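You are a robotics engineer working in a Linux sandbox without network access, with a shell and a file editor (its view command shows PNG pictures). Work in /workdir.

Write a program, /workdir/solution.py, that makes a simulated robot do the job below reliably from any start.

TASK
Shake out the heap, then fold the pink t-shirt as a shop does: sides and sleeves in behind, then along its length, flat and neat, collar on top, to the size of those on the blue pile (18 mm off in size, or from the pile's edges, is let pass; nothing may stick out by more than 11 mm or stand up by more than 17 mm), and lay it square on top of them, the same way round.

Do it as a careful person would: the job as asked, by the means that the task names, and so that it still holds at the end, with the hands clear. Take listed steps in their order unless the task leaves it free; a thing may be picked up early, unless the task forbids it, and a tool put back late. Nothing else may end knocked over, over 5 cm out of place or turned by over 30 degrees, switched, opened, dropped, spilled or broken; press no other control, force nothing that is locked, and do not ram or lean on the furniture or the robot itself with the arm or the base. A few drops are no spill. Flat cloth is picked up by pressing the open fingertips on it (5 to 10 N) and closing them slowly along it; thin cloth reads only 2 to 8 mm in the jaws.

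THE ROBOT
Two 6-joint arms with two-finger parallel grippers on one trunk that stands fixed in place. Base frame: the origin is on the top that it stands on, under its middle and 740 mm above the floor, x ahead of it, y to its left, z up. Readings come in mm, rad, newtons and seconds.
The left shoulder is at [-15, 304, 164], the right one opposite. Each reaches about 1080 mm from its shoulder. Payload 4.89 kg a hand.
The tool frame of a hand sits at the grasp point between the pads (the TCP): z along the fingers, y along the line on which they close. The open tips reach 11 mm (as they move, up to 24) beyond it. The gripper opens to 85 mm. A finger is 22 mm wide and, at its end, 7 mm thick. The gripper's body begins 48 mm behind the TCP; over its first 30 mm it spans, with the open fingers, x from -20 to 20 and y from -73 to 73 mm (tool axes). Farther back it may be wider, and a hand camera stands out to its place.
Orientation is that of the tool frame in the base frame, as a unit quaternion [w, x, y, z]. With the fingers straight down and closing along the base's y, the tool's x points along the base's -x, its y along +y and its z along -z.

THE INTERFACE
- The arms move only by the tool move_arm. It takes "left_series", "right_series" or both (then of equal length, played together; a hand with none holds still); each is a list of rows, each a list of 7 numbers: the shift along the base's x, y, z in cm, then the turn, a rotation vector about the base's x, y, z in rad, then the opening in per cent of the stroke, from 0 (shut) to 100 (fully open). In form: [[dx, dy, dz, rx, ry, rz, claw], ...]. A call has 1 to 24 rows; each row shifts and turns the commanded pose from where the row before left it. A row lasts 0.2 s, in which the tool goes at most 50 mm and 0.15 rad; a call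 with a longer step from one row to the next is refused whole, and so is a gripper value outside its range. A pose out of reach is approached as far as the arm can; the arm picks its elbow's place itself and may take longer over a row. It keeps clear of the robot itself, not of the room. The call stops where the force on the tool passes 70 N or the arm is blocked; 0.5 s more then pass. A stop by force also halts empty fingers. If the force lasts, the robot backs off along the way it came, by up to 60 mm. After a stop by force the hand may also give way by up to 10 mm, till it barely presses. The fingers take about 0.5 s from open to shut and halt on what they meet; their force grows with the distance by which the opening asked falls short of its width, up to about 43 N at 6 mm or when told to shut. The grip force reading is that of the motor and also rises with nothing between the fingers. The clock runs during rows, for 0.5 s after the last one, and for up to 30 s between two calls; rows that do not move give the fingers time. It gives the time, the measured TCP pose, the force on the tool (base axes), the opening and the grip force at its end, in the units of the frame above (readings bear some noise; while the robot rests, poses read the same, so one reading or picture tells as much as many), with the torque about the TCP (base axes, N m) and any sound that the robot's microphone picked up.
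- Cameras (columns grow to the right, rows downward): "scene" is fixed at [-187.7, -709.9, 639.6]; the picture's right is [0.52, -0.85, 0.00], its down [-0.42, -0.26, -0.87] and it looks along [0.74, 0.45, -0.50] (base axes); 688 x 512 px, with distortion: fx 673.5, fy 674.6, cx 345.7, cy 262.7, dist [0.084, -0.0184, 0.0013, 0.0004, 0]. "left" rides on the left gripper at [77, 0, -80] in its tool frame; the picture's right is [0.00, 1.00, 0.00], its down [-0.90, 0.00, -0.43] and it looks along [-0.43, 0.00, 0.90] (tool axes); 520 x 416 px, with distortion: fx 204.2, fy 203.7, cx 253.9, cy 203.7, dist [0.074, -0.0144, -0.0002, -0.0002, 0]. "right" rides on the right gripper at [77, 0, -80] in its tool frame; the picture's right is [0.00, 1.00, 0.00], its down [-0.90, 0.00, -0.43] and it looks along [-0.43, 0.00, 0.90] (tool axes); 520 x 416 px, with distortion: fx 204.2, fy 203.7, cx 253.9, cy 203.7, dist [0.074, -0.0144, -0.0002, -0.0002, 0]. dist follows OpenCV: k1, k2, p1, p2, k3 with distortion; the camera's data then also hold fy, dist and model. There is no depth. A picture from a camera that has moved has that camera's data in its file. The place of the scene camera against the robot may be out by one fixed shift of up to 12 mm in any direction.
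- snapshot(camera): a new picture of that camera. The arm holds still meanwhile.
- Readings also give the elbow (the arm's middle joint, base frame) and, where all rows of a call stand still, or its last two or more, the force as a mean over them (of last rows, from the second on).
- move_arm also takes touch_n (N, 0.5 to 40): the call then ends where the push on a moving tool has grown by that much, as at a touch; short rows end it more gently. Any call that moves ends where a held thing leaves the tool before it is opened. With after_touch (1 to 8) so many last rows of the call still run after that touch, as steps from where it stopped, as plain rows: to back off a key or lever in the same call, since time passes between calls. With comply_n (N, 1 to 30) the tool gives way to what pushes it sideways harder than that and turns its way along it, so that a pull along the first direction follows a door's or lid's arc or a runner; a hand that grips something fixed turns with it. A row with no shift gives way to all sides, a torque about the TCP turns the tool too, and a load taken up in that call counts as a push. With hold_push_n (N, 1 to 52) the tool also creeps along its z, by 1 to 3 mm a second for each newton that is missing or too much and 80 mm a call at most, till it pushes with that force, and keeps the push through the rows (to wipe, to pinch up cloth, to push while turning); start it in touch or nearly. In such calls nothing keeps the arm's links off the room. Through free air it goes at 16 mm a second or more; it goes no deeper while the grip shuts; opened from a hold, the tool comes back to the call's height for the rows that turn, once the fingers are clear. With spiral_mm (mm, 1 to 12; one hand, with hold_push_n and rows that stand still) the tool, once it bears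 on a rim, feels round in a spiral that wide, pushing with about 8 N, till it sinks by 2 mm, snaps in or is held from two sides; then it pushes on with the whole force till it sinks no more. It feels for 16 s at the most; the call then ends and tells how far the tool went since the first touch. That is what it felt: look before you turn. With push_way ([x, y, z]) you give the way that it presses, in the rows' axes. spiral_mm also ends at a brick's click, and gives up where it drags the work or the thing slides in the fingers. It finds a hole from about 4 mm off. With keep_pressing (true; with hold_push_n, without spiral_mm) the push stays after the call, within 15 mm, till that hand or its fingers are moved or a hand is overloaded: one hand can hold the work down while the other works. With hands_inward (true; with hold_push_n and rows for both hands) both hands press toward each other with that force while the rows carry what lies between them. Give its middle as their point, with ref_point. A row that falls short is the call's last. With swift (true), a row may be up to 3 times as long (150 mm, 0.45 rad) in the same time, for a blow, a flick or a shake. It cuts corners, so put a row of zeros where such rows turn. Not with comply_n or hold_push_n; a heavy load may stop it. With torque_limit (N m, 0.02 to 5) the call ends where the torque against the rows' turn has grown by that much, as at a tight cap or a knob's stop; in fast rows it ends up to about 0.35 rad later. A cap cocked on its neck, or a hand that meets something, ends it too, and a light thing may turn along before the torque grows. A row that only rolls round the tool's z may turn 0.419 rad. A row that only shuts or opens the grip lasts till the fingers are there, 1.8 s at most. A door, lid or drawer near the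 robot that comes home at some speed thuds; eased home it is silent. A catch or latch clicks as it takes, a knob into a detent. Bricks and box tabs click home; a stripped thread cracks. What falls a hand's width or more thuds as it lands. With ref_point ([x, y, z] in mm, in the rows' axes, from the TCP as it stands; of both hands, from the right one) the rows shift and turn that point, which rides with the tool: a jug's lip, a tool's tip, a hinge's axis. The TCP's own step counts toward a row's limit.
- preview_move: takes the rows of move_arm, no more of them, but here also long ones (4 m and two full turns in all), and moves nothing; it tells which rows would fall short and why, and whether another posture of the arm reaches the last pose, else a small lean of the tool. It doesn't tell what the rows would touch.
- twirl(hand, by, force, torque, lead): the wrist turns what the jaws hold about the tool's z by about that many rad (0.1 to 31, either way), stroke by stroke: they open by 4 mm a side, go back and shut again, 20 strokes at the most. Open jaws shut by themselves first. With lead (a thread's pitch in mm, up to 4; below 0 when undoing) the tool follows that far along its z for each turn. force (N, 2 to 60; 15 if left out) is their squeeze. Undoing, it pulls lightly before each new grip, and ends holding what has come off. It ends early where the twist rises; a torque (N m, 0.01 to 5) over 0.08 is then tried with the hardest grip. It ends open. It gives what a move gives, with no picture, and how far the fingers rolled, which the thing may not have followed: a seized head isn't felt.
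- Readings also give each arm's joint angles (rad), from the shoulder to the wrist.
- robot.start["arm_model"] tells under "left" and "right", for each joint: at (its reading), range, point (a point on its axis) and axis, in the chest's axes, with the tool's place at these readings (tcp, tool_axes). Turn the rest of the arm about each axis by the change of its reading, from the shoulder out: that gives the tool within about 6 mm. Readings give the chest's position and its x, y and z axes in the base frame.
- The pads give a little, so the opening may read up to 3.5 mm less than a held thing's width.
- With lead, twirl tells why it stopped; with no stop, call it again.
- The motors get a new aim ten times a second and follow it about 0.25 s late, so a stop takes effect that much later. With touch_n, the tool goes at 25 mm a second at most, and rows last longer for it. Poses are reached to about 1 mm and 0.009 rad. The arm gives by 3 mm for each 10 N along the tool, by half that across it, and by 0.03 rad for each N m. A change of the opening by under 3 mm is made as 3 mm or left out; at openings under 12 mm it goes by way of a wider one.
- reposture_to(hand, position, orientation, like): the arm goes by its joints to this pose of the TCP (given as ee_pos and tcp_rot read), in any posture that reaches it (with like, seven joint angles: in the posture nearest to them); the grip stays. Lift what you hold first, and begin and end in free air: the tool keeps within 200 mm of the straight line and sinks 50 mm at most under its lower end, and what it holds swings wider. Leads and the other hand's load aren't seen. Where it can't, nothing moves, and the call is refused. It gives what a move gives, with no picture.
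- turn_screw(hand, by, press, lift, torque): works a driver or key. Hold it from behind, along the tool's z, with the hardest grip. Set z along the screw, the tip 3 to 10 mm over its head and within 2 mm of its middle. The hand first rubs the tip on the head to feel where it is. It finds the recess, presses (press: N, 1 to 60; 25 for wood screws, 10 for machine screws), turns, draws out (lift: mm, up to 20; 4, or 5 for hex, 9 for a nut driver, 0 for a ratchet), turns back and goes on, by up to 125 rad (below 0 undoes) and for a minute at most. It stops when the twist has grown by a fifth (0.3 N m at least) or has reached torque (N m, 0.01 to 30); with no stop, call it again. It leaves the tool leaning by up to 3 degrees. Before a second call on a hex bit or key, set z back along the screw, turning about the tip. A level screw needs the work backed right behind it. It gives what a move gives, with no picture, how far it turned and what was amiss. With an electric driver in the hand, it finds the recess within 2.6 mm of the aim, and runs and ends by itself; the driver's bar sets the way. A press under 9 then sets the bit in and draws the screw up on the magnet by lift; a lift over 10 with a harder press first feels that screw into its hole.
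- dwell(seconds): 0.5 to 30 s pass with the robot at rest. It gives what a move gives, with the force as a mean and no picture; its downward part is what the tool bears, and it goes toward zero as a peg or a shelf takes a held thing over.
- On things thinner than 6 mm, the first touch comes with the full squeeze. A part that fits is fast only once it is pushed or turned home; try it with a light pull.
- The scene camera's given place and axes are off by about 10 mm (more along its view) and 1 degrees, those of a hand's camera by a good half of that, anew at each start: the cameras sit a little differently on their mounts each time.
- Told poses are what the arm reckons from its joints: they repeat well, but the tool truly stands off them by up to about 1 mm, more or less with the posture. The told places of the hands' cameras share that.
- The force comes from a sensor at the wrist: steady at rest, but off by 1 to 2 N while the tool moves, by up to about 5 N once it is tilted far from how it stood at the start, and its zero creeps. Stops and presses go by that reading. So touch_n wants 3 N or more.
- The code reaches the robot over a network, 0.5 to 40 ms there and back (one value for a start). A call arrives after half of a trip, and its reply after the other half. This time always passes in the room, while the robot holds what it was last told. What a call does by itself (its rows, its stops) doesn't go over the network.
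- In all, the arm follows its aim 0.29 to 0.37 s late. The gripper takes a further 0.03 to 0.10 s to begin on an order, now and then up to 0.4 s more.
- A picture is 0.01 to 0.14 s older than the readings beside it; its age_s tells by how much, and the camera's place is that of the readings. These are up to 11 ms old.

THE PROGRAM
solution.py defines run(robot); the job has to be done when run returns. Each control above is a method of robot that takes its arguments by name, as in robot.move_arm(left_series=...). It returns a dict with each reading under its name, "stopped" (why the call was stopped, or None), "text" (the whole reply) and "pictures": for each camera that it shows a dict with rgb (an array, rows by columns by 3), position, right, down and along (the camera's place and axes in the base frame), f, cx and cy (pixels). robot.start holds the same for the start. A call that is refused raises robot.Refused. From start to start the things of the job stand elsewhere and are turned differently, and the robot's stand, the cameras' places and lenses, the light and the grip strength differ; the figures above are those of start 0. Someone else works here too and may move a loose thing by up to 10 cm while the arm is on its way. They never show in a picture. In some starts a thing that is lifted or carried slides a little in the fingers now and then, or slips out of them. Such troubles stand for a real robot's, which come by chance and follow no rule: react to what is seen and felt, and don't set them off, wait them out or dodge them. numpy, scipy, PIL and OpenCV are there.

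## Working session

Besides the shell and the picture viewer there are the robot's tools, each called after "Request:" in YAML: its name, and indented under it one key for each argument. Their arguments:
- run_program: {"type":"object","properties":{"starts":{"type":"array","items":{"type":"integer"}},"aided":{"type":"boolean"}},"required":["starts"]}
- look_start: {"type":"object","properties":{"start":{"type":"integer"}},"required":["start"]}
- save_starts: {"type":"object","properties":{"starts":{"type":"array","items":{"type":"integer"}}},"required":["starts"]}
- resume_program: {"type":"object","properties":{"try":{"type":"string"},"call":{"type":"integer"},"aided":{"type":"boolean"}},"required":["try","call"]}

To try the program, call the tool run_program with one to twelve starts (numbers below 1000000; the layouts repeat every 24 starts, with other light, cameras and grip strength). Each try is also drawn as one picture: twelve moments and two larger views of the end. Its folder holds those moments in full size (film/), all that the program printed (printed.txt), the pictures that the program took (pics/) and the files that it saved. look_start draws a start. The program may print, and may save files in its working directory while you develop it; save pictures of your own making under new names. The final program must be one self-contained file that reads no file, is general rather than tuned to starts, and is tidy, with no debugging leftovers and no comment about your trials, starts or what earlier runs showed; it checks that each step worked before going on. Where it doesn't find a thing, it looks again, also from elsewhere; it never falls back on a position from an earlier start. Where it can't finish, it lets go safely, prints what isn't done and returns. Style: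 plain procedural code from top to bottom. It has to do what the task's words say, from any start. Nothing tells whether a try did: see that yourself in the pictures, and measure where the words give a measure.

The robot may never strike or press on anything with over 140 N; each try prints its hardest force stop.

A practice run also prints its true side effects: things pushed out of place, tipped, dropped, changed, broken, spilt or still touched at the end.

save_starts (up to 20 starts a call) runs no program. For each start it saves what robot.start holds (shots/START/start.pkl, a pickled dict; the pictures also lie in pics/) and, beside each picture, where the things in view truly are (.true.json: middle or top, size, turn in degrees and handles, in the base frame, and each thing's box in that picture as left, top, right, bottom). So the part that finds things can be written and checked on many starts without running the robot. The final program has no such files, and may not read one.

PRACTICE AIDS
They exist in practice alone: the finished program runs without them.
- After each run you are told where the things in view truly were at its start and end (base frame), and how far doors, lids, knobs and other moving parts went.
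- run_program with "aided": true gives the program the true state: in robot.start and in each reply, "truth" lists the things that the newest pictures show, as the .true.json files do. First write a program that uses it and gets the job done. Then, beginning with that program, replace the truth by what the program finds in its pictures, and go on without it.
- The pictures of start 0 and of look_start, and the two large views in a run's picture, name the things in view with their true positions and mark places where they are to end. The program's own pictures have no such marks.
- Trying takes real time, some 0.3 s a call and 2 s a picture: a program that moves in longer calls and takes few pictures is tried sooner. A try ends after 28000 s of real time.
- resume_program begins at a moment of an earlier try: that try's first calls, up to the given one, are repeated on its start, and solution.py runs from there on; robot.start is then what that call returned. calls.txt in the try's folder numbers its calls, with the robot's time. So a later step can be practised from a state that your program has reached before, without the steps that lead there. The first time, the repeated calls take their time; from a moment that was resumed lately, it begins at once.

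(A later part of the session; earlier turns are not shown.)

```bash
cd /workdir; cat job.py
```

```text
from core import *

FOLD = 103.
PILE_TOP = 41.
V = dict(sleeve="tip", tilt=0.35, wipe=11., gap=30., hem=55., depth=40., pgap=46., ptilt=-0.38)
V["in"] = 25.


def both(*poses):
    return {hand: [pose[hand] for pose in poses] for hand in HANDS}


def then(first, second):
    count = max(map(len, first.values()))
    return {hand: first.get(hand, [to()] * count) + second[hand] for hand in HANDS}


def turned(hand, way):
    """The tool pointing down, closing along this way, with its camera on the outer side."""
    return Rot.from_rotvec([0, 0, np.arctan2(way[1], way[0])]) * inward(hand)


def abreast(x, y, span, z, rows=1):
    return {hand: tips(hand, [x, y + SIDE[hand] * span / 2], z, inward(hand), rows=rows) for hand in HANDS}


def off_pile(points):
    centre, axes = state["pile"]
    return (np.abs((points - centre) @ axes.T) - [125, 112]).max(-1)


def let_go(shift, gap=30.):
    move(60, **{hand: [to(gap=gap, rows=3), to(place(hand) + [*shift, 70])] for hand in HANDS})


def overview(z=470., xy=None):
    xy = [state["wall"] - 230, -70] if xy is None else xy
    move(110, left=[to([*place("left")[:2], max(170, place("left")[2])]), to([400, 400, 350], down(), 85)],
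         right=[to([*place("right")[:2], max(170, place("right")[2])]), to([*xy, z], down(0, 0.2), 85), to()])
    return look("right")


def far_end(mask, origin):
    points = GRID[mask]
    end = points[np.argmax(np.linalg.norm(points - origin, axis=1))]
    return end - 16 * unit(end - points[np.linalg.norm(points - end, axis=1) < 45].mean(0))


def draw_line(hand, closing, length):
    """Lifts and shakes the shirt, draws it out on the table and gives the place of its trailing end."""
    side, other, top, x = SIDE[hand], OTHER[hand], min(650, length + 90), min(480, state["wall"] - 140)
    high, low = to([x - 20, side * 20, top], inward(hand, -0.8)), to([x - 20, side * 20, top - 90])
    move(80, **{hand: closing + [to([*place(hand)[:2], 120]), high],
                other: [to(gap=60)] + [to()] * (len(closing) - 1) + [
                    to([*place(other)[:2], max(130, place(other)[2])]), to([x - 20, -side * 400, 330], inward(other), 85)]})
    if not holds(hand):
        return None
    move(100, **{hand: [low, high, low, high, to(rows=2)]})
    move(75, **{hand: [to([x, -side * 20, top - 70]), to([x, side * (length * 0.45 - 20), top * 0.42], inward(hand, -0.4)),
                       to([x, side * (length - 60), 50], inward(hand))],
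                other: [to(), to(), to([x, -side * 150, 380])]})
    pic = look(other)
    end = far_end(shirt_mask([pic], 8.), place(hand)[:2])
    show("line", pic, [end])
    return end if holds(hand) else None


def find_corner(pic, heaped):
    """Takes the shirt by its middle and draws it out, so that a corner trails; gives that corner's place."""
    mask = shirt_mask([pic], 50. if heaped else 10.)
    if not mask.any():
        return None
    middle = GRID[mask].mean(0) if heaped else GRID.reshape(-1, 2)[np.argmax(depth_inside(mask))]
    rot = eased("right", np.array([*middle, 20.]), inward("right"), 85)
    move(100, right=tips("right", middle, 180, rot, 85), left=to([420, 450, 330], inward("left")))
    if heaped:
        move(100, right=tips("right", middle, 22, rot))
        closing = {"right": [to(gap=gap) for gap in (68, 51, 34, 17, 0, 0, 0, 0)]}
    else:
        closing = pinch({"right": (middle, rot)}, base=PILE_TOP * (off_pile(middle) < 25))
    return closing and draw_line("right", closing["right"], 340 if heaped else 420)


def stretch(most):
    move(right=to(place("right") - [0, most, 0], rows=most // 5), touch=3.)
    return place("left")[1] - place("right")[1]


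def shake_out(corner):
    """From one corner to the opposite one, from there to one side of the shirt, which is shaken and laid flat."""
    wall = state["wall"]
    closing = pinch({"left": (corner, inward("left"))}, 55)
    end = closing and draw_line("left", closing["left"], 560)
    closing = end is not None and pinch({"right": (end, inward("right"))}, 55)
    if not closing:
        return False
    span, x = np.linalg.norm(place("left")[:2] - end), max(215, wall - 380)
    move(80, **then(closing, both(abreast(400, -50, span, 230), abreast(x + 60, -50, span, 420), abreast(x + 60, -50, span, 340),
                                  abreast(x + 60, -50, span, 420), abreast(x, -50, span, 420, 3))))
    if not holds(*HANDS):
        return False
    move(60, **both(abreast(x, -50, span, 320), abreast((x + wall - 75) / 2, -50, span, 150), abreast(wall - 75, -50, span, 17)))
    move(90, left=[to(gap=50, rows=2), to(place("left") + [-20, 0, 80]), to([wall - 210, 60, 440], down(0, 0.2), 85), to()])
    pic, held = look("left"), place("right")[:2]
    mask = shirt_mask([pic])
    edge = outline(mask)
    edge = edge[(np.abs(np.linalg.norm(edge - held, axis=1) - 400) < 5) & (off_pile(edge) > 10)]
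    if not len(edge):
        return False
    spot = edge[np.argmin(edge[:, 0])]
    spot = spot + 14 * unit(GRID[mask][np.linalg.norm(GRID[mask] - spot, axis=1) < 40].mean(0) - spot)
    show("diag", pic, [spot])
    closing = pinch({"left": (spot, turned("left", (spot - held)[::-1] * [1, -1]))}, 45)
    if not closing:
        return False
    lift = {"left": to([spot[0] + 30, spot[1], 200]), "right": to([held[0] - 20, held[1], 200])}
    high, low = abreast(wall - 200, -40, 412, 500), abreast(wall - 200, -40, 412, 420)
    move(80, **then(closing, both(lift, high, low, high, low, high)))
    if not holds(*HANDS):
        return False
    lay_flat(412)
    return True


def folding_place():
    """Where the middle of the hem is to lie, and the shirt's axes there."""
    axes = axes_at(QUARTER + 0.25, -1)
    origin = np.array([0.62 * state["wall"] - 15, -355.])
    while origin[1] > -470 and off_pile(origin + np.array([[465, -FOLD], [490, -85], [490, 0], [490, 85]]) @ axes).min() < 0:
        origin[1] -= 5
    return origin, axes


def lay_flat(span):
    """Lays the hanging shirt down from the wall toward the robot."""
    origin, axes = folding_place()
    ends = {hand: origin + np.array([224 + SIDE[hand] * span / 2, -FOLD]) @ axes for hand in HANDS}
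    room = {hand: (state["wall"] - 28 - ends[hand][0]) / axes[1, 0] for hand in HANDS}

    def pose(left, right, z, rows=1):
        spots = {"left": ends["left"] + left * axes[1], "right": ends["right"] + right * axes[1]}
        middle, along = (spots["left"] + spots["right"]) / 2, unit(spots["left"] - spots["right"])
        return {hand: tips(hand, middle + SIDE[hand] * span / 2 * along, z, turned(hand, along[::-1] * [1, -1]), rows=rows)
                for hand in HANDS}

    move(50, **both(pose(room["left"], room["right"], 420), pose(room["left"], room["right"], 378, 3),
                    pose(260, min(room["right"], 290), 275), pose(130, 150, 130), pose(38, 45, 35), pose(0, 0, 12, 2)))
    let_go(15 * axes[1])


def edges_at(mask, origin, axes, places):
    """The least and the greatest t of the cloth at these values of s."""
    points = (outline(mask) - origin) @ axes.T
    rows = [points[np.abs(points[:, 0] - s) < 10, 1] for s in places]
    return np.array([[row.min(), row.max()] if len(row) else [0, 0] for row in rows]) + [-1, 1]


def hang_by_fold_line(spots, axes):
    """Lifts the shirt by the fold line of its far side and lays it down turned over, with that side folded in."""
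    closing = pinch({hand: (spot, turned(hand, axes[1])) for hand, spot in zip(HANDS, spots)}, 34)
    if not closing:
        return False
    x, y = state["wall"] - 200, spots[:, 1].mean() / 2
    lift = {hand: to([spot[0] - 30, spot[1], 150]) for hand, spot in zip(HANDS, spots)}
    move(80, **then(closing, both(lift, abreast(x, y, 410, 430), abreast(x, y, 410, 370), abreast(x, y, 410, 430))))
    if not holds(*HANDS):
        return False
    span = stretch(50)
    print("span", span)
    lay_flat(span - 10)
    return True


def near_fold(mask, origin, axes):
    """The frame of the fold on the robot's side, with its origin at the hem, and how far that fold is from straight."""
    places = np.arange(30, 420, 32.)
    edge = edges_at(mask, origin, axes, places)[:, 0]
    slope, offset = np.polyfit(places, edge, 1)
    along = unit([1, slope] @ axes)
    return origin + offset * axes[1], np.array([along, [along[1], -along[0]]]), np.abs(edge - offset - slope * places).max()


def landmarks(mask, origin, axes):
    """The hem's far corner, the far sleeve's tip and the middle between the collar's tips, in the near fold's frame."""
    points = (outline(mask) - origin) @ axes.T
    collar = [points[np.argmax(points[:, 0] - 999 * (np.abs(points[:, 1] - FOLD - t) > 35))] for t in (-56, 56)]
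    return points[np.argmax(points @ [-1, 1])], points[np.argmax(points @ [0.1, 1])], np.mean(collar, 0)


def front_up(pic, centre, axes):
    return ring_darkness(pic, centre, axes, 3.) > 0.04


def fold_first_side():
    """Turns the shirt over by a fold line till it lies flat, back up, with its near side folded in.

    Gives its mask and the fold's frame; else the place of a corner to start again from, or None."""
    for cycle in range(6):
        pic = overview()
        mask = shirt_mask([pic])
        origin, axes, share = fit_far_half(mask)
        show("flat", pic, [], [origin + HALF_SHIRT @ axes])
        print("fit", round(share, 2), "collar side", round(axes[0, 1], 2))
        if share < 0.45:
            return None, None
        if axes[0, 1] < 0:
            return None, origin + np.array([415, 135]) @ axes
        spots = origin + np.array([[432, FOLD], [16, FOLD]]) @ axes
        if cycle:
            start, frame, bow = near_fold(mask, origin, axes)
            corner, sleeve, collar = landmarks(mask, start, frame)
            front = front_up(pic, start + (collar - [13, 0]) @ frame, frame)
            print("  bow", round(bow), "corner", corner, "sleeve", sleeve, "collar", collar, "front", front)
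            even = share > 0.65 and abs(collar[0] - corner[0] - 480) < 30 and sleeve[1] - collar[1] > 225
            if even and not front and bow < 9 and abs(corner[1] - FOLD - 174) < 19 and abs(collar[1] - FOLD) < 16:
                return (mask, start, frame), None
            if even:
                spots = start + np.array([collar + [-39, FOLD], corner + [17, FOLD - 174]]) @ frame
        show("pick", pic, spots)
        if not hang_by_fold_line(spots, axes):
            return None, None
    return None, None


def fold_far_side(mask, origin, axes):
    """Takes the far side by the hem's corner and the sleeve's tip and turns it over onto the back."""
    points = (outline(mask) - origin) @ axes.T
    corner, sleeve, collar = landmarks(mask, origin, axes)
    edge = points[np.abs(points[:, 0] - corner[0] - 16) < 8, 1].max()
    gap = V["gap"]
    pins = {"right": np.array([corner[0] + 14, edge - 27]), "left": sleeve - [3, gap - 8]}
    slack = {"right": 0, "left": max(collar[1] + 262 - sleeve[1], 0)}
    if V["sleeve"] == "middle":
        s = sleeve[0] - 30
        pins["left"] = np.array([s, points[np.abs(points[:, 0] - s) < 4, 1].max() - gap + 10])
    show("flap", None, [origin + pin @ axes for pin in pins.values()])
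    ways = pinch({hand: (origin + (pins[hand] + [0, gap / 2]) @ axes, turned(hand, axes[1])) for hand in HANDS}, gap,
                 drift=-0.8 * axes[1])
    if not ways:
        return False
    line, rest, wipes = 2 * FOLD + 2, {"right": 10, "left": V["wipe"]}, {}
    for hand, (s, t) in pins.items():
        reach = t + slack[hand] - line
        for a in np.linspace(0, np.pi, 10)[1:]:
            share = (1 - np.cos(a)) / 2
            spot = origin + np.array([s, t + (line - reach - t) * share]) @ axes
            rot = lean(turned(hand, axes[1]), V["tilt"] * share * axes[1])
            ways[hand].append(tips(hand, spot, 0.8 * reach * np.sin(a) + 4 + (rest[hand] - 2) * share, rot))
        ways[hand].append(to())
        wipes[hand] = [to(gap=20, rows=3)] + [tips(hand, spot - far * axes[1], z, turned(hand, axes[1]), rows=rows)
                                              for far, z, rows in ((8, rest[hand], 1), (45, rest[hand], 3), (50, 80, 1))]
    move(45, **ways)
    done = holds(*HANDS)
    move(45, **wipes)
    return done


def box(mask, toward):
    """The middle, the axes (the first one nearest to toward, the second to its right) and the size of the cloth."""
    points = outline(mask)
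    angle = np.radians(cv2.minAreaRect(np.float32(points))[2])
    axes = max((axes_at(angle + k * QUARTER, -1) for k in range(4)), key=lambda a: a[0] @ toward)
    points = points @ axes.T
    return (points.max(0) + points.min(0)) / 2 @ axes, axes, np.ptp(points, axis=0) + CELL


def tilted(hand, axes, tilt):
    """The tool closing along the strip, with its fingers pointing this far toward the collar."""
    return lean(turned(hand, -axes[0]), tilt * axes[0])


def fold_in_half(mask):
    """Carries the hem over onto the shoulders. The far hand grips first and leans aside to make room for the near one."""
    middle, axes, size = box(mask, folding_place()[1][0])
    origin = middle - size[0] / 2 * axes[0]
    points = (outline(mask) - origin) @ axes.T
    hem, top = edges_at(mask, origin, axes, [30, 410])
    across = dict(zip(HANDS, hem[::-1] + [-19, 19]))
    grips = {hand: np.array([points[np.abs(points[:, 1] - t) < 10, 0].min() + 10, t]) for hand, t in across.items()}
    far, near = (origin + grips[hand] @ axes for hand in HANDS)
    show("hem", None, [far, near])
    aside = tips("right", [350, near[1] - 170], 170, tilted("right", axes, 0), 44)
    move(110, right=aside, left=tips("left", far + [-30, 330], 200, tilted("left", axes, 0), 44))
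    tilt = next((a for a in (0, -0.08, -0.16) if in_reach(left=tips("left", far - [0, 12], -15, tilted("left", axes, a)))), -0.24)
    print("hem tilt", tilt)
    ways = pinch({"left": (far, tilted("left", axes, tilt))}, 44, drift=0.7 * axes[0])
    if not ways:
        return False
    ways["left"].append(tips("left", far + 20 * axes[0], 14, tilted("left", axes, -0.6)))
    move(45, **ways)
    ways = holds("left") and pinch({"right": (near, tilted("right", axes, 0))}, 44, drift=0.7 * axes[0])
    if not ways:
        return False
    arcs = {hand: [] for hand in HANDS}
    for hand, (s, t) in grips.items():
        start, end = np.array([s + 20, t]), np.array([size[0] - V["hem"], t + top.mean() - hem.mean()])
        for a in np.linspace(0, np.pi, 10)[1:]:
            share = (1 - np.cos(a)) / 2
            rot = tilted(hand, axes, -0.15 * share - 0.6 * (1 - share) * (hand == "left"))
            arcs[hand].append(tips(hand, origin + (start + (end - start) * share) @ axes, 165 * np.sin(a) + 4 + 20 * share, rot))
        arcs[hand].append(to())
    done = move(45, **then(ways, arcs)) and holds(*HANDS)
    move(45, **{hand: [to(gap=20, rows=3), to(place(hand) + [*(38 * axes[0]), -3], rows=3), to(place(hand) + [*(42 * axes[0]), 70])]
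                for hand in HANDS})
    move(70, left=to(place("left") + [60, 120, 80]), right=to(place("right") + [20, -80, 80]))
    return done


def pat(spots, way, z):
    """Presses the open fingertips of the right hand on each spot in turn."""
    rot, rows = turned("right", way), []
    for spot in spots:
        rot = eased("right", np.array([*spot, z]), turned("right", way), 36)
        low = np.array([*spot, z + 11 * abs(rot.apply([1, 0, 0])[2])]) - rot.apply([0, 0, tip(36)])
        rows += [to(low + [0, 0, 48], rot, 36), to(low, rows=2), to(), to(low + [0, 0, 48])]
    return move(70, right=[to(rows[0][0] + [0, 0, 60], rows[0][1], 36)] + rows)


def lay_on_pile(mask):
    """Takes the packet by the corners of its open end and lays it on the pile, turned over."""
    middle, axes, size = box(mask, folding_place()[1][0])
    origin = middle - size[0] / 2 * axes[0]
    points = (outline(mask) - origin) @ axes.T
    sides = edges_at(mask, origin, axes, [size[0] - 70])[0]
    across = dict(zip(HANDS, sides[::-1] + [-V["in"], V["in"]]))
    edge = min(points[np.abs(points[:, 1] - t) < 4, 0].max() for t in across.values())
    hang, gap = edge - V["depth"], V["pgap"]
    print("edges", [points[np.abs(points[:, 1] - t) < 4, 0].max() for t in across.values()], "hang", hang)
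    spots = {hand: origin + np.array([hang + gap / 2, t]) @ axes for hand, t in across.items()}
    show("packet", None, spots.values())
    move(110, **{hand: tips(hand, spots[hand] + [0, 40 * SIDE[hand]], 170, tilted(hand, axes, V["ptilt"]), gap) for hand in HANDS})
    closing = pinch({hand: (spots[hand], tilted(hand, axes, V["ptilt"])) for hand in HANDS}, gap, base=-1.5, push=6., drift=-1. * axes[0])
    if not closing:
        return False
    centre, (along, across) = state["pile"]
    span = np.ptp(sides) - 2 * V["in"] + 2
    first, last = np.arctan2(*-axes[0][::-1]), np.arctan2(*along[::-1])
    grip, out = (spots["left"] + spots["right"]) / 2, centre + 190 * along

    def pose(xy, z, angle=last, leans=np.zeros((2, 2)), rows=1):
        frame = axes_at(angle, 1)
        tilted = {hand: lean(turned(hand, frame[0]), tilt @ frame) for hand, tilt in zip(HANDS, leans)}
        return {hand: to(np.array([*(xy + SIDE[hand] * span / 2 * frame[1]), z]) - tilted[hand].apply([0, 0, tip(0)]), tilted[hand], rows=rows)
                for hand in HANDS}

    high = PILE_TOP + hang + 30
    lifts = [{hand: to(closing[hand][-1][0] + [*(-back * axes[0]), up]) for hand in HANDS} for back, up in ((10, 50), (40, 95), (90, 150), (170, high - 30))]
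    move(45, **closing)
    move(45, **both(*lifts[:2]))
    show("hang")
    move(45, **both(*lifts[2:]))
    if not holds(*HANDS):
        return False
    start = grip - 170 * axes[0]
    move(45, **both(*[pose(start + (out - start) * share, high, first + (last - first) * min(1.3 * share, 1)) for share in np.linspace(0, 1, 8)[1:]]))
    end, back = hang - 116, -120
    final = np.array([[-0.7, 0], [-0.7, 0]])
    for left, right in ((0, 0), (0.15, 0), (0.3, 0.15), (0.45, 0.3), (0.6, 0.45), (0.75, 0.6)):
        leans = np.array([[-0.6, left], [-0.7, right]])
        ways = both(pose(centre + 40 * along, high, last, leans), pose(centre + back * along, high, last, leans),
                    pose(centre + back * along, high - 36, last, leans, 4),
                    pose(centre + (back + 76) * along, PILE_TOP + hang - 70, last, leans),
                    pose(centre + (end - 40) * along, PILE_TOP + 50, last, (leans + final) / 2),
                    pose(centre + end * along, PILE_TOP + 18, last, final, 3))
        if in_reach(**ways):
            break
    print("lay leans", left, right)
    move(35, **ways)
    done = holds(*HANDS)
    move(45, **{hand: [to(gap=26, rows=3), to(place(hand) + [*(55 * along), 3], rows=4), to(place(hand) + [*(70 * along), 90])]
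                for hand in HANDS})
    return done


def locate_pile(pic):
    found = find_pile(pic)
    if found and found[2] > 0.5:
        state["pile"] = found[0], found[1] @ axes_at(0.023, 1)
    print("pile", found and (found[0], found[1][0], round(found[2], 2), np.round(found[3], 3)))
    return bool(found and found[2] > 0.5)


def look_at_packet():
    origin, axes = folding_place()
    x, y = origin + np.array([330, 0]) @ axes
    centre = state["pile"][0]
    move(110, left=[to([max(centre[0] + 90, 240), max(centre[1], y + 240), 300], down(0, 0.4), 85), to()],
         right=[to([x + 30, y - 10, 330], down(0, 0.3), 85), to()])
    locate_pile(look("left"))
    return look("right")
```

```bash
cd /workdir; cat dbg.py; echo ------; cat solution.py; echo ------; cat runs/027_start14/solution.py
```

```text
import core, os, re, time, pickle, cv2, numpy as np
from core import *
np.set_printoptions(precision=1,suppress=True,linewidth=220)
D={'t0':time.time(),'n':0,'truth':None}
def start_no():
    m=re.search(r'start(\d+)',os.getcwd()); return int(m.group(1)) if m else 0
def log(*a):
    with open('log.txt','a') as f: print(*a,file=f)
def note(o):
    s=f"[{time.time()-D['t0']:.0f}s t={o['time']}]"
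    for h in HANDS: s+=f" {h[0].upper()}{np.round(o[h+'_ee_pos']).astype(int)} F{np.array(o[h+'_contact_force'])} w{o[h+'_width']} g{o[h+'_finger_force']}"
    ex=[l for l in o['text'].split('\n') if not l.startswith(('time','left_','right_','chest','left joints allow','right joints allow','stops so far'))]
    log(s,ex or '')
    if ex: print(o['time'],[e[:150] for e in ex])
core.note=note
def look(hand):
    o=state['robot'].snapshot(camera=hand); D['truth']=o.get('truth')
    pic=o['pictures'][hand]; pic['hand']=hand
    D['n']+=1; D['pic']=pic
    pickle.dump((pic,D['truth'],{k:v for k,v in state.items() if k not in('robot',)}),open(f"p{D['n']:02d}.pkl",'wb'))
    t=truth()
    if t: log('TRUTH',D['n'],{k:np.round(v,2).tolist() for k,v in t.items() if k not in('box','name','corners')})
    return pic
core.look=look
def truth():
    for x in D['truth'] or []:
        if x['name'].startswith('pink'): return x
def snap(name):
    ims=[state['robot'].snapshot(camera=c)['pictures'][c]['rgb'][:,:,::-1] for c in ('left','right')]
    cv2.imwrite(f"s{D['n']:02d}_{name}.png",np.hstack(ims))
def show(name,pic=None,marks=(),lines=(),z=4.):
    if name=='hang': D['n']+=1; return snap(name)
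    pic=pic or D['pic']
    im=from_above(pic,pic['rgb'][:,:,::-1].copy(),z)
    px=lambda q:(int((q[1]-ORIGIN[1])/CELL),int((q[0]-ORIGIN[0])/CELL))
    for q in marks: cv2.drawMarker(im,px(q),(0,255,255),0,9)
    for l in lines: cv2.polylines(im,[np.array([px(q) for q in l])],True,(0,255,0),1)
    t=truth()
    if t:
        for k,q in zip('ABCDn',t['own_corners']+[t['neck']]): cv2.putText(im,k,(px(q)[0]-4,px(q)[1]+4),0,0.4,(255,255,255),1)
    cv2.putText(im,f"s{start_no()} {name}",(4,im.shape[0]-60),0,0.6,(0,255,255),1)
    cv2.imwrite(f"o{D['n']:02d}_{name}.png",im[30:-45,50:-50])
core.show=show

def restore(robot,f,n=20):
    begin(robot); st=pickle.load(open(f,'rb'))[2]; state['mount']=st['mount']; state['wall']=st['wall']; D['n']=n
    c,a=pickle.load(open('/workdir/tmp/piles.pkl','rb'))[start_no()%24]; state['pile']=st.get('pile',(np.array(c[:2]),axes_at(a,1)))
def close_up(name,pic,centre,axes,z,half=(170,160),res=0.7):
    G=centre+np.stack(np.meshgrid(np.arange(-half[0],half[0],res),np.arange(-half[1],half[1],res),indexing='ij'),-1)@axes
    im=from_above(pic,pic['rgb'][:,:,::-1].copy(),z,G); px=lambda q:(int((q[1]+half[1])/res),int((q[0]+half[0])/res))
    if name=='result': cv2.rectangle(im,px([-122,-107.5]),px([122,107.5]),(0,255,255),1)
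    cv2.putText(im,f"s{start_no()} {name}",(4,im.shape[0]-8),0,0.6,(0,255,255),1)
    cv2.imwrite(f"c{D['n']:02d}_{name}.png",im)
def side_view(name,centre,z=30):
    c=np.array([min(state['wall']-160,centre[0]+170),centre[1]-330]); d=unit(centre-c)
    move(110,right=[to([*c,260],inward('right')),to([*c,130],down(np.arctan2(d[1],d[0]),-0.75)),to()])
    side=core.look('right')['rgb'][::-1,::-1,::-1]
    cv2.imwrite(f"c{D['n']:02d}_{name}.png",cv2.resize(side[110:300,140:400],None,fx=2,fy=2,interpolation=cv2.INTER_CUBIC))
def low_view(name,centre,frm,hand='right',zc=75):
    d=unit(centre-frm); rot=down(np.arctan2(d[1],d[0]),-1.1)
    move(110,**{hand:[to([*place(hand)[:2],max(200,place(hand)[2])]),to([*frm,220],rot,85),to([*frm,zc]),to()]})
    side=core.look(hand)['rgb'][:,:,::-1]
    cv2.imwrite(f"c{D['n']:02d}_{name}.png",side)

def inspect(side=True):
    from job import box
    c,ax=state['pile']
    move(110,left=[to([*place('left')[:2],max(place('left')[2],200)]),to([470,520,330],down(),85),to([330,780,380],down(0.7))],right=[to([*place('right')[:2],max(place('right')[2],200)]),to([max(c[0]+110,220),c[1]-20,330],down(0,0.44),85),to(),to()])
    pic=core.look('right'); close_up('result',pic,c,ax,58); m,a,size=box(shirt_mask([pic],58.),ax[0]); print('result',(m-c)@ax.T,size,np.degrees(np.arcsin(a[0]@ax[1])).round(1),'top',truth()['top_z'])
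    if side: side_view('side',c)
    return pic
------
import sys
sys.path.insert(0,'/workdir')
from dbg import *
from job import *
import job
def run(robot):
    restore(robot,'/workdir/runs/028_start14/p40.pkl',40)
    pic=look('right'); mask=shirt_mask([pic],12.); m,ax,size=box(mask,folding_place()[1][0])
    spot=m-(size[0]/2-10)*ax[0]
    w=pinch({'right':(spot,tilted('right',ax,0.25))},40,base=-1.,drift=ax[0])
    p=w['right'][-1][0]
    move(45,right=w['right']+[to(p+[*(-10*ax[0]),4]),to(p+[*(-70*ax[0]),4],rows=5),to(gap=24,rows=3),to(p+[*(-85*ax[0]),70])])
    m=m-55*ax[0]
    pat([m+np.array([-size[0]/2+12,t])@ax for t in (-30,30)],ax[1],0.)
    pic=look_at_packet(); mask=shirt_mask([pic],12.); close_up('packet',pic,m,ax,12)
    print(lay_on_pile(mask)); inspect()
------
import sys
sys.path.insert(0,'/workdir')
from dbg import *
from job import *
import job
STARTS=[0,1,2,3,6,9,11,14,16,18,21,22]
def true_front(pic,centre,axes):
    C,D_=np.array(truth()['own_corners'])[2:,:2]; f=bool((C-D_)@axes[1]>0)
    close_up('front' if f else 'back',pic,centre,axes,3,(110,110),1.)
    print('  ring',round(float(ring_darkness(pic,centre,axes,3.)),3),f); return f
job.front_up=true_front
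def over_pile():
    c,ax=state['pile']
    move(110,left=[to([400,420,330],inward('left'),85),to([400,560,400],down()),to([300,740,400],down(0.6)),to([220,900,340],down(1.2))],right=[to(),to([350,100,330],down(0.5,0.2),85),to([max(c[0]+30,160),c[1],330],down(0,0.44)),to(),to()])
    return look('right')
def run(robot):
    k=STARTS.index(start_no()) if start_no() in STARTS else start_no()
    V.update([dict(sleeve='tip',tilt=0.,wipe=14.,gap=34.),dict(sleeve='middle',tilt=0.,wipe=14.,gap=34.),dict(sleeve='tip',tilt=0.35,wipe=11.,gap=30.)][k%3]); print(V)
    begin(robot); pics=survey(); print('wall',state['wall'])
    if not locate_pile(pics[4]): return
    corner=find_corner(look('right'),True); flat=None
    for n in range(2):
        if corner is None: corner=find_corner(overview(),False)
        if corner is None or not shake_out(corner): let_go([0,0],60); corner=None; print('shake failed'); continue
        flat,corner=fold_first_side()
        if flat: break
    if not flat: return
    mask,o,ax=flat
    if not fold_far_side(*flat): print('flap lost')
    pic=overview(400.,o+[235,103]@ax); mask=shirt_mask([pic],8.); e=edges_at(mask,o,ax,[30,130,230,330,415])
    print('strip',e[:,0],e[:,1]-e[:,0],'top',truth()['top_z']); close_up('strip',pic,o+[235,103]@ax,ax[::-1],8,(140,270))
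    if not fold_in_half(mask): print('hem lost'); return
    pic=look_at_packet(); mask=shirt_mask([pic],14.); m,ax,size=box(mask,ax[0]); print('packet',size,'top',truth()['top_z']); close_up('packet',pic,m,ax,14)
    print(lay_on_pile(mask)); c,ax=state['pile']
    pic=over_pile(); close_up('result',pic,c,ax,58); m,a,size=box(shirt_mask([pic],58.),ax[0]); print('result',(m-c)@ax.T,size,np.degrees(np.arcsin(a[0]@ax[1])).round(1),'top',truth()['top_z'])
    side_view('side',c)
```

```bash
cd /workdir; ls runs | tail -60; ls runs/027_start1; cat runs/027_start1/printed.txt | head -60; cat tmp/mont.py; ls runs/027_*/c*_front.png runs/027_*/c*_back.png | wc -l
```

```text
017_start10
017_start11
017_start2
017_start3
017_start4
017_start5
017_start6
017_start7
017_start8
017_start9
018_start0
019_start0
019_start1
019_start10
019_start11
019_start12
019_start13
019_start14
019_start2
019_start4
019_start6
019_start7
019_start8
020_start0
021_start0
022_start0
023_start0
023_start1
023_start10
023_start11
023_start12
023_start13
023_start14
023_start2
023_start4
023_start6
023_start7
023_start8
024_start0
025_start0
026_start0
027_start0
027_start1
027_start11
027_start14
027_start16
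027_start18
027_start2
027_start21
027_start22
027_start3
027_start6
027_start9
028_start14
029_start14
030_start14
031_start14
032_start14
033_start14
034_start14
calls.txt
film
film.png
log.txt
o10_line.png
o11_line.png
o12_diag.png
o13_flat.png
o13_pick.png
o15_line.png
o16_line.png
o17_diag.png
o18_flat.png
p01.pkl
p02.pkl
p03.pkl
p04.pkl
p05.pkl
p06.pkl
p07.pkl
p08.pkl
p09.pkl
p10.pkl
p11.pkl
p12.pkl
p13.pkl
p14.pkl
p15.pkl
p16.pkl
p17.pkl
p18.pkl
pics
printed.txt
solution.py
{'sleeve': 'middle', 'tilt': 0.0, 'wipe': 14.0, 'gap': 34.0}
calibration (1088, np.float64(0.27105012159179864))
wall 642.0
pile (array([204.2, 219.6]), array([ 1. , -0.3]), np.float64(1.0), array([ 0.1,  0. , -0. , -0. ], dtype=float32))
fit 0.54 collar side 0.87
97.6 ['stopped in row 10 (right hand): the held thing left the tool; the commanded pose is now the measured one']
fit 0.54 collar side -0.99
import sys, cv2, numpy as np
out=sys.argv[1]; cols=int(sys.argv[2]); fs=sys.argv[3:]
ims=[cv2.imread(f) for f in fs]
H=max(i.shape[0] for i in ims); W=max(i.shape[1] for i in ims)
rows=(len(ims)+cols-1)//cols
S=np.zeros((rows*H,cols*W,3),np.uint8)
for k,(i,f) in enumerate(zip(ims,fs)):
    i=i.copy(); cv2.putText(i,f.split('/')[-1][:-4],(4,16),0,0.55,(0,255,255),1,cv2.LINE_AA)
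    r,c=divmod(k,cols); S[r*H:r*H+i.shape[0],c*W:c*W+i.shape[1]]=i
if S.shape[1]>2100:
    s=2100/S.shape[1]; S=cv2.resize(S,None,fx=s,fy=s,interpolation=cv2.INTER_AREA)
cv2.imwrite(out,S)
15
```

View /workdir/start0/pics/000_scene.png

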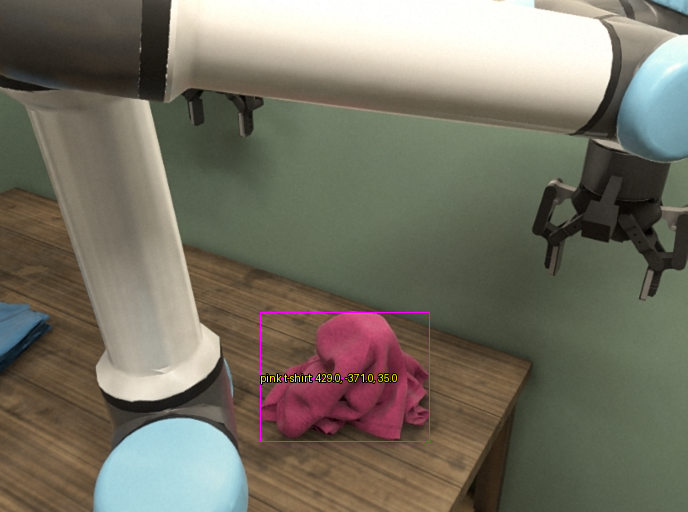

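```bash
cd /workdir; for s in 0 1 2 3 6 9 11 14 16 18 21 22; do echo "== $s"; cut -c1-200 runs/027_start$s/printed.txt | tail -n +3; done; python3 tmp/mont.py tmp/m.png 6 $(for s in 1 2 6 11 16; do ls runs/027_start$s/o*_{line,diag,flat}.png | sort | head -6; done)
```

```text
== 0
wall 642.0
pile (array([199.5, 181. ]), array([1. , 0.2]), np.float64(1.0), array([ 0.1,  0. , -0. , -0. ], dtype=float32))
fit 0.78 collar side 0.97
96.6 ['stopped in row 5 (right hand): the force on the tool passed its limit at 70 N (the readings are from after the stop); the commanded pose is now the me']
fit 0.82 collar side 0.99
192.6 ["stopped in row 10 (right hand): the force on the tool changed by as much as was asked; the commanded pose now lies on the row's line, as far along as "]
span 449.4
fit 0.85 collar side 0.97
  ring 0.022 True
  bow 2 corner [-13.5 275.2] sleeve [348.8 367.8] collar [475.2 101.5] front True
span 460.0
fit 0.82 collar side 0.97
  ring 0.019 False
  bow 2 corner [ -8.9 270.1] sleeve [354.4 359. ] collar [472.1  94.6] front False
strip [ 4.3  1.9 -0.   1.9  2.4] [205.7 211.6 211.1 208.6 208.2] top 27.0
leans 0 (0, -0.2)
pile (array([199.7, 181.1]), array([1. , 0.2]), np.float64(1.0), array([ 0.1,  0. , -0. , -0. ], dtype=float32))
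packet [256.7 220.9] top 46.0
leans -0.12 (0, 0)
lay leans 0.3 0.15
True
result [-38.  -13.2] [266.3 216.7] 6.2 top 121.0
== 1
wall 642.0
pile (array([204.2, 219.6]), array([ 1. , -0.3]), np.float64(1.0), array([ 0.1,  0. , -0. , -0. ], dtype=float32))
fit 0.54 collar side 0.87
97.6 ['stopped in row 10 (right hand): the held thing left the tool; the commanded pose is now the measured one']
fit 0.54 collar side -0.99
== 2
wall 642.0
pile (array([193.6, 186.8]), array([ 0.9, -0.4]), np.float64(1.0), array([ 0.1,  0. , -0. , -0. ], dtype=float32))
fit 0.54 collar side 0.87
fit 0.77 collar side -0.95
== 3
wall 594.0
pile (array([123.8, 182.2]), array([ 1., -0.]), np.float64(1.0), array([ 0.1,  0. , -0. , -0. ], dtype=float32))
fit 0.74 collar side 0.98
fit 0.86 collar side 0.96
170.3 ["stopped in row 10 (right hand): the force on the tool changed by as much as was asked; the commanded pose now lies on the row's line, as far along as "]
span 454.4
fit 0.68 collar side 0.96
  ring 0.061 False
  bow 2 corner [ -2.1 285.6] sleeve [347.8 355. ] collar [493. 114.] front False
strip [ 4.6  0.5 -0.2  0.6  3. ] [203.9 207.1 200.8 199.6 197. ] top 33.0
leans 0 (0, -0.2)
pile (array([123.1, 182.2]), array([ 1., -0.]), np.float64(1.0), array([ 0.1, -0. , -0. , -0. ], dtype=float32))
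packet [258.7 209.9] top 46.0
leans -0.12 (0, 0)
lay leans 0.6 0.45
True
246.1 ['right hand out of reach, approached as far as the arm can: row 10 (row 10: the arm would meet the other arm; short by 19.0 mm and 0.052 rad)']
result [-29.1 -13.2] [233. 219.] 4.1 top 106.0
== 6
wall 642.0
pile (array([216.4, 202.9]), array([0.9, 0.5]), np.float64(1.0), array([ 0.1,  0. , -0. ,  0. ], dtype=float32))
fit 0.54 collar side 0.89
span 460.0
fit 0.57 collar side 0.85
  ring 0.015 True
  bow 110 corner [149.1 385.7] sleeve [169.  388.7] collar [432.4  91.7] front True
span 460.0
fit 0.48 collar side 1.0
  ring -0.022 False
  bow 5 corner [ 77.1 253.1] sleeve [292.4 344.5] collar [460.1 109. ] front False
fit 0.48 collar side 0.93
== 9
wall 544.0
pile (array([ 96.6, 198.5]), array([1. , 0.2]), np.float64(0.94), array([ 0.1, -0. , -0. ,  0. ], dtype=float32))
fit 0.46 collar side -0.99
74.1 ['left hand out of reach, approached as far as the arm can: row 6 (row 6: the arm would meet the other arm; short by 31.0 mm and 0.07 rad)']
shake failed
== 11
wall 644.0
pile (array([184. , 196.8]), array([ 0.9, -0.4]), np.float64(1.0), array([ 0.1, -0. ,  0. , -0. ], dtype=float32))
fit 0.52 collar side 0.85
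95.0 ['stopped in row 12 (left hand): the held thing left the tool; the commanded pose is now the measured one']
fit 0.45 collar side 0.88
== 14
wall 644.0
pile (array([212. ,  77.8]), array([1. , 0.2]), np.float64(1.0), array([ 0.1,  0. , -0. , -0. ], dtype=float32))
fit 0.88 collar side 0.98
93.8 ["stopped in row 10 (right hand): the force on the tool changed by as much as was asked; the commanded pose now lies on the row's line, as far along as "]
span 449.8
fit 0.95 collar side 0.98
  ring 0.064 True
  bow 2 corner [-18.6 281.4] sleeve [346.8 378.5] collar [471.8 107.7] front True
span 460.0
fit 0.82 collar side 0.98
  ring 0.01 False
  bow 1 corner [-24.6 268.6] sleeve [336.  367.9] collar [466.7 103.9] front False
strip [4.3 1.1 1.9 3.6 2.8] [204.8 210.1 208.7 208.2 214. ] top 29.0
leans -0.24 (-0.08, -0.3)
pile (array([210.2,  80.7]), array([1. , 0.2]), np.float64(1.0), array([ 0.1,  0. , -0. , -0. ], dtype=float32))
packet [256. 216.] top 35.0
leans -0.12 (0, 0)
lay leans 0 0
True
result [-28.5   3.2] [234.7 214.4] 0.0 top 87.0
== 16
wall 544.0
pile (array([ 77.1, 204.3]), array([1. , 0.1]), np.float64(0.96), array([ 0.1, -0. ,  0. , -0. ], dtype=float32))
fit 0.45 collar side 0.87
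fit 0.78 collar side -0.95
== 18
wall 644.0
pile (array([215.2, 154.6]), array([1. , 0.3]), np.float64(1.0), array([ 0.1, -0. , -0. , -0. ], dtype=float32))
fit 0.83 collar side 0.97
98.2 ["stopped in row 10 (right hand): the force on the tool changed by as much as was asked; the commanded pose now lies on the row's line, as far along as "]
span 443.1
fit 0.89 collar side 0.98
  ring 0.064 True
  bow 1 corner [-23.7 260.3] sleeve [336.5 377.1] collar [469.8 108. ] front True
span 460.0
fit 0.78 collar side 0.98
  ring 0.042 False
  bow 2 corner [-32.9 251.7] sleeve [340.7 364.5] collar [465.2  89.9] front False
span 460.0
fit 0.8 collar side 0.97
  ring 0.032 True
  bow 2 corner [-27.3 268.8] sleeve [344.1 366.2] collar [472.1  94.8] front True
span 460.0
fit 0.83 collar side 0.97
  ring -0.01 False
  bow 1 corner [-18.9 268.2] sleeve [352.9 364. ] collar [472.6  94.1] front False
strip [2.4 0.7 0.4 2.1 5.2] [188.8 203.3 210.1 209.2 206.7] top 28.0
leans -0.12 (0, -0.2)
pile (array([215. , 154.9]), array([1. , 0.3]), np.float64(1.0), array([0.1, 0. , 0. , 0. ], dtype=float32))
packet [258.2 214.1] top 41.0
leans -0.12 (0, 0)
lay leans 0 0
True
result [-24.4 -12.6] [222.4 233.9] 3.7 top 111.0
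== 21
wall 594.0
pile (array([151.2, 190.9]), array([ 1. , -0.1]), np.float64(1.0), array([ 0.1, -0. , -0. , -0. ], dtype=float32))
fit 0.82 collar side 0.96
88.0 ["stopped in row 10 (right hand): the force on the tool changed by as much as was asked; the commanded pose now lies on the row's line, as far along as "]
span 445.5
fit 0.86 collar side 0.98
  ring 0.05 True
  bow 2 corner [-26.5 269.2] sleeve [337.9 377.2] collar [470.6 106.3] front True
span 460.0
fit 0.8 collar side 0.98
  ring -0.002 False
  bow 2 corner [-22.5 263.3] sleeve [348.  364.6] collar [470.3  97. ] front False
strip [-3.2 -1.3 -0.2  1.8  1.4] [190.1 185.4 187.8 186.8 184.9] top 33.0
leans 0 (-0.15, -0.3)
pile (array([150.2, 190.9]), array([ 1. , -0.1]), np.float64(1.0), array([ 0.1, -0. , -0. , -0. ], dtype=float32))
packet [258.  193.9] top 48.0
leans -0.12 (0, 0)
lay leans 0.45 0.3
True
179.8 ['right hand out of reach, approached as far as the arm can: row 10 (row 10: the arm would meet the other arm; short by 8.0 mm and 0.017 rad)']
result [-13.4  13.7] [225.8 211.9] -5.9 top 87.0
== 22
wall 544.0
pile (array([ 97. , 202.3]), array([1., 0.]), np.float64(1.0), array([ 0.1, -0. , -0. ,  0. ], dtype=float32))
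fit 1.0 collar side 0.93
88.3 ["stopped in row 10 (right hand): the force on the tool changed by as much as was asked; the commanded pose now lies on the row's line, as far along as "]
span 453.4
fit 0.98 collar side 0.98
  ring 0.07 True
  bow 2 corner [-18.5 275.4] sleeve [340.8 372.1] collar [476.8 104.5] front True
span 460.0
fit 0.78 collar side 0.97
  ring 0.006 False
  bow 1 corner [-14.1 261.7] sleeve [344.4 352.9] collar [474.1  92.4] front False
strip [ 0.1  0.5  0.8  0.2 -0.4] [199.4 204.8 206.2 201.8 203.3] top 24.0
leans 0 (-0.25, -0.4)
138.3 ['the left forearm leant on something, up to 55 N', 'stopped in row 15 (left hand): the arm was blocked; the commanded pose is now the measured one']
hem lost
```

View /workdir/tmp/m.png

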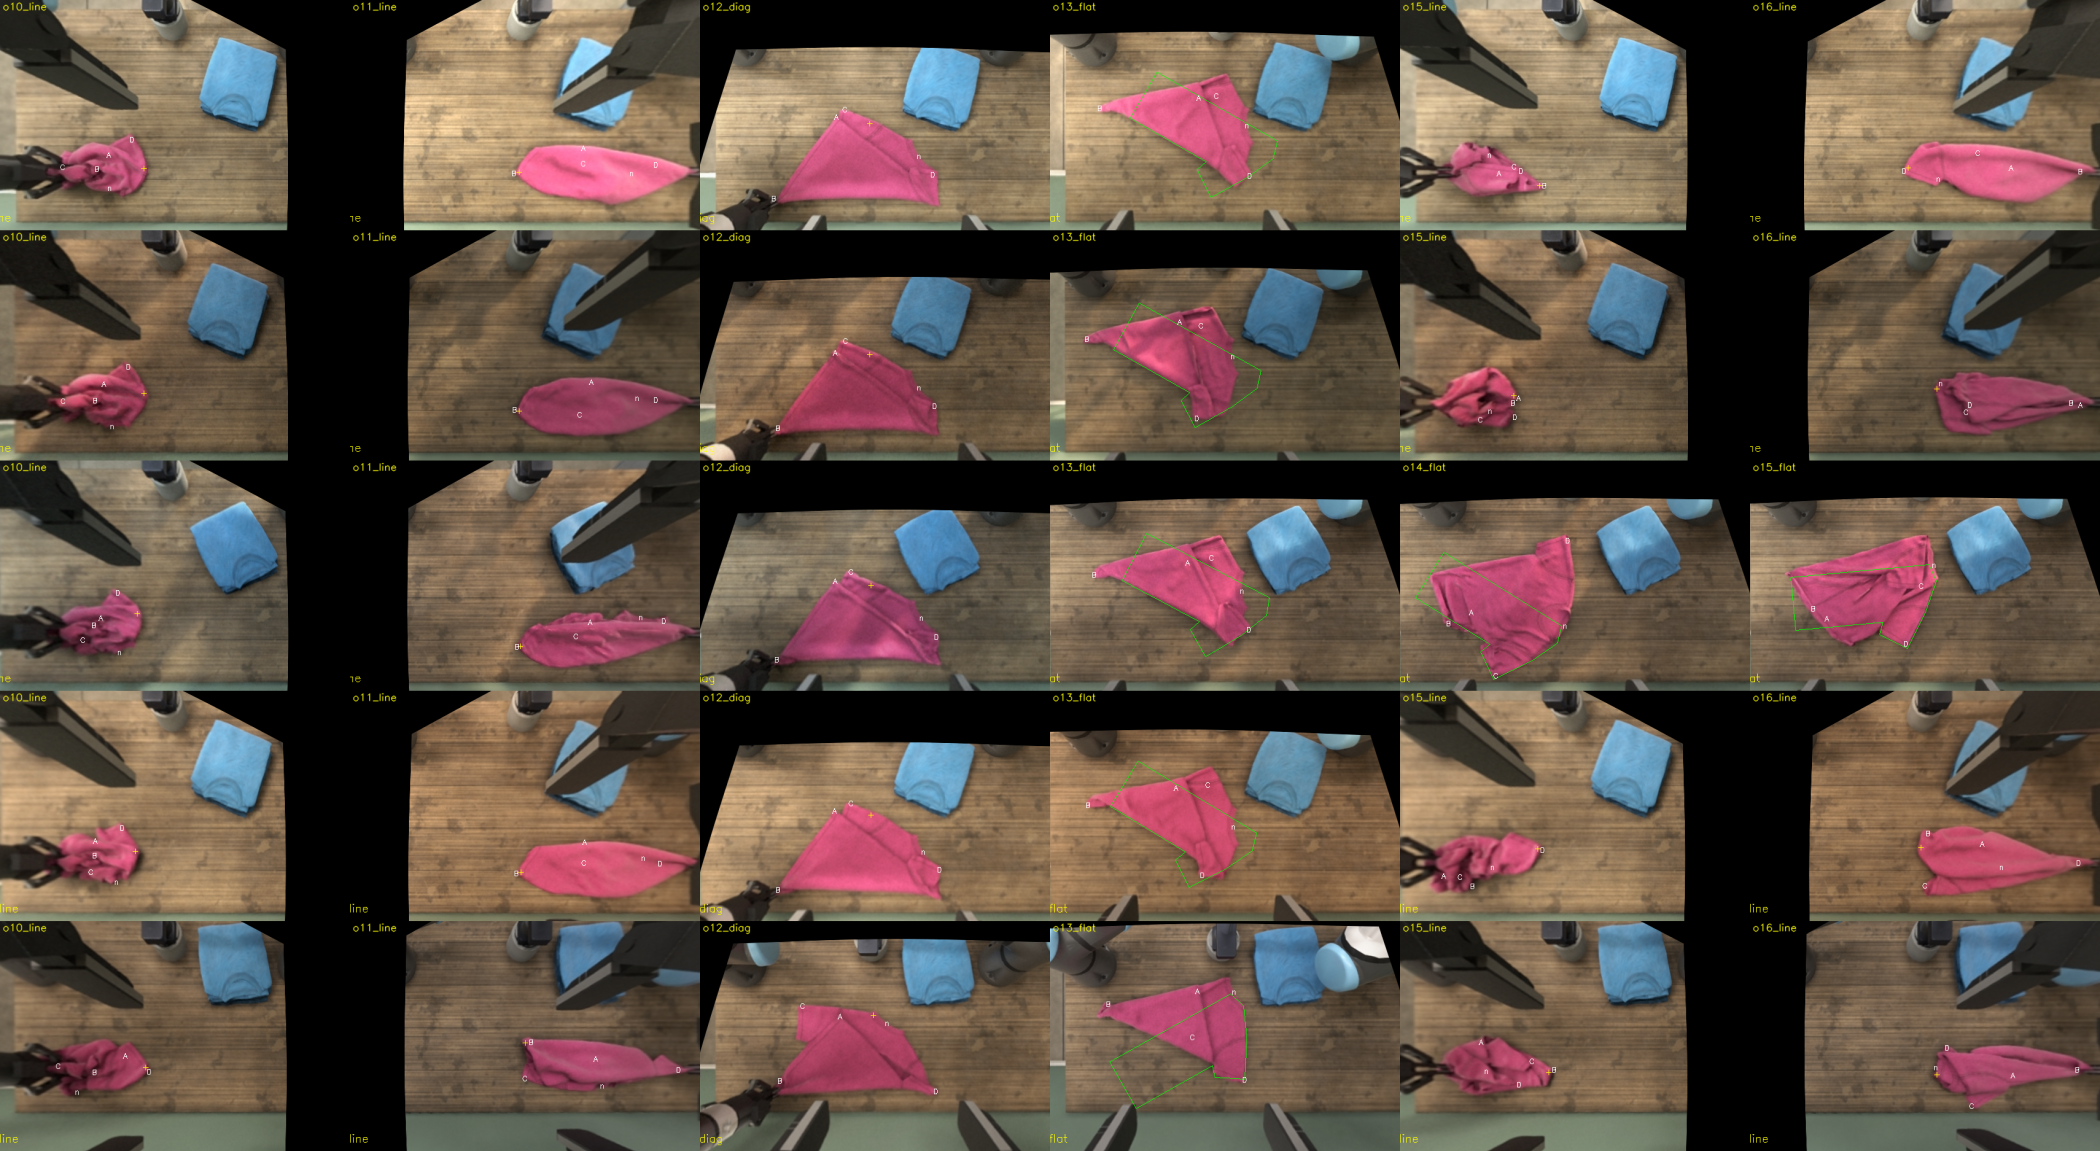

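```bash
cd /workdir; python3 tmp/mont.py tmp/m.png 5 $(for s in 0 3 14 18 21 22; do ls runs/027_start$s/o*_{line,diag,flat}.png | sort | head -5; done)
```

```text
(no output)
```

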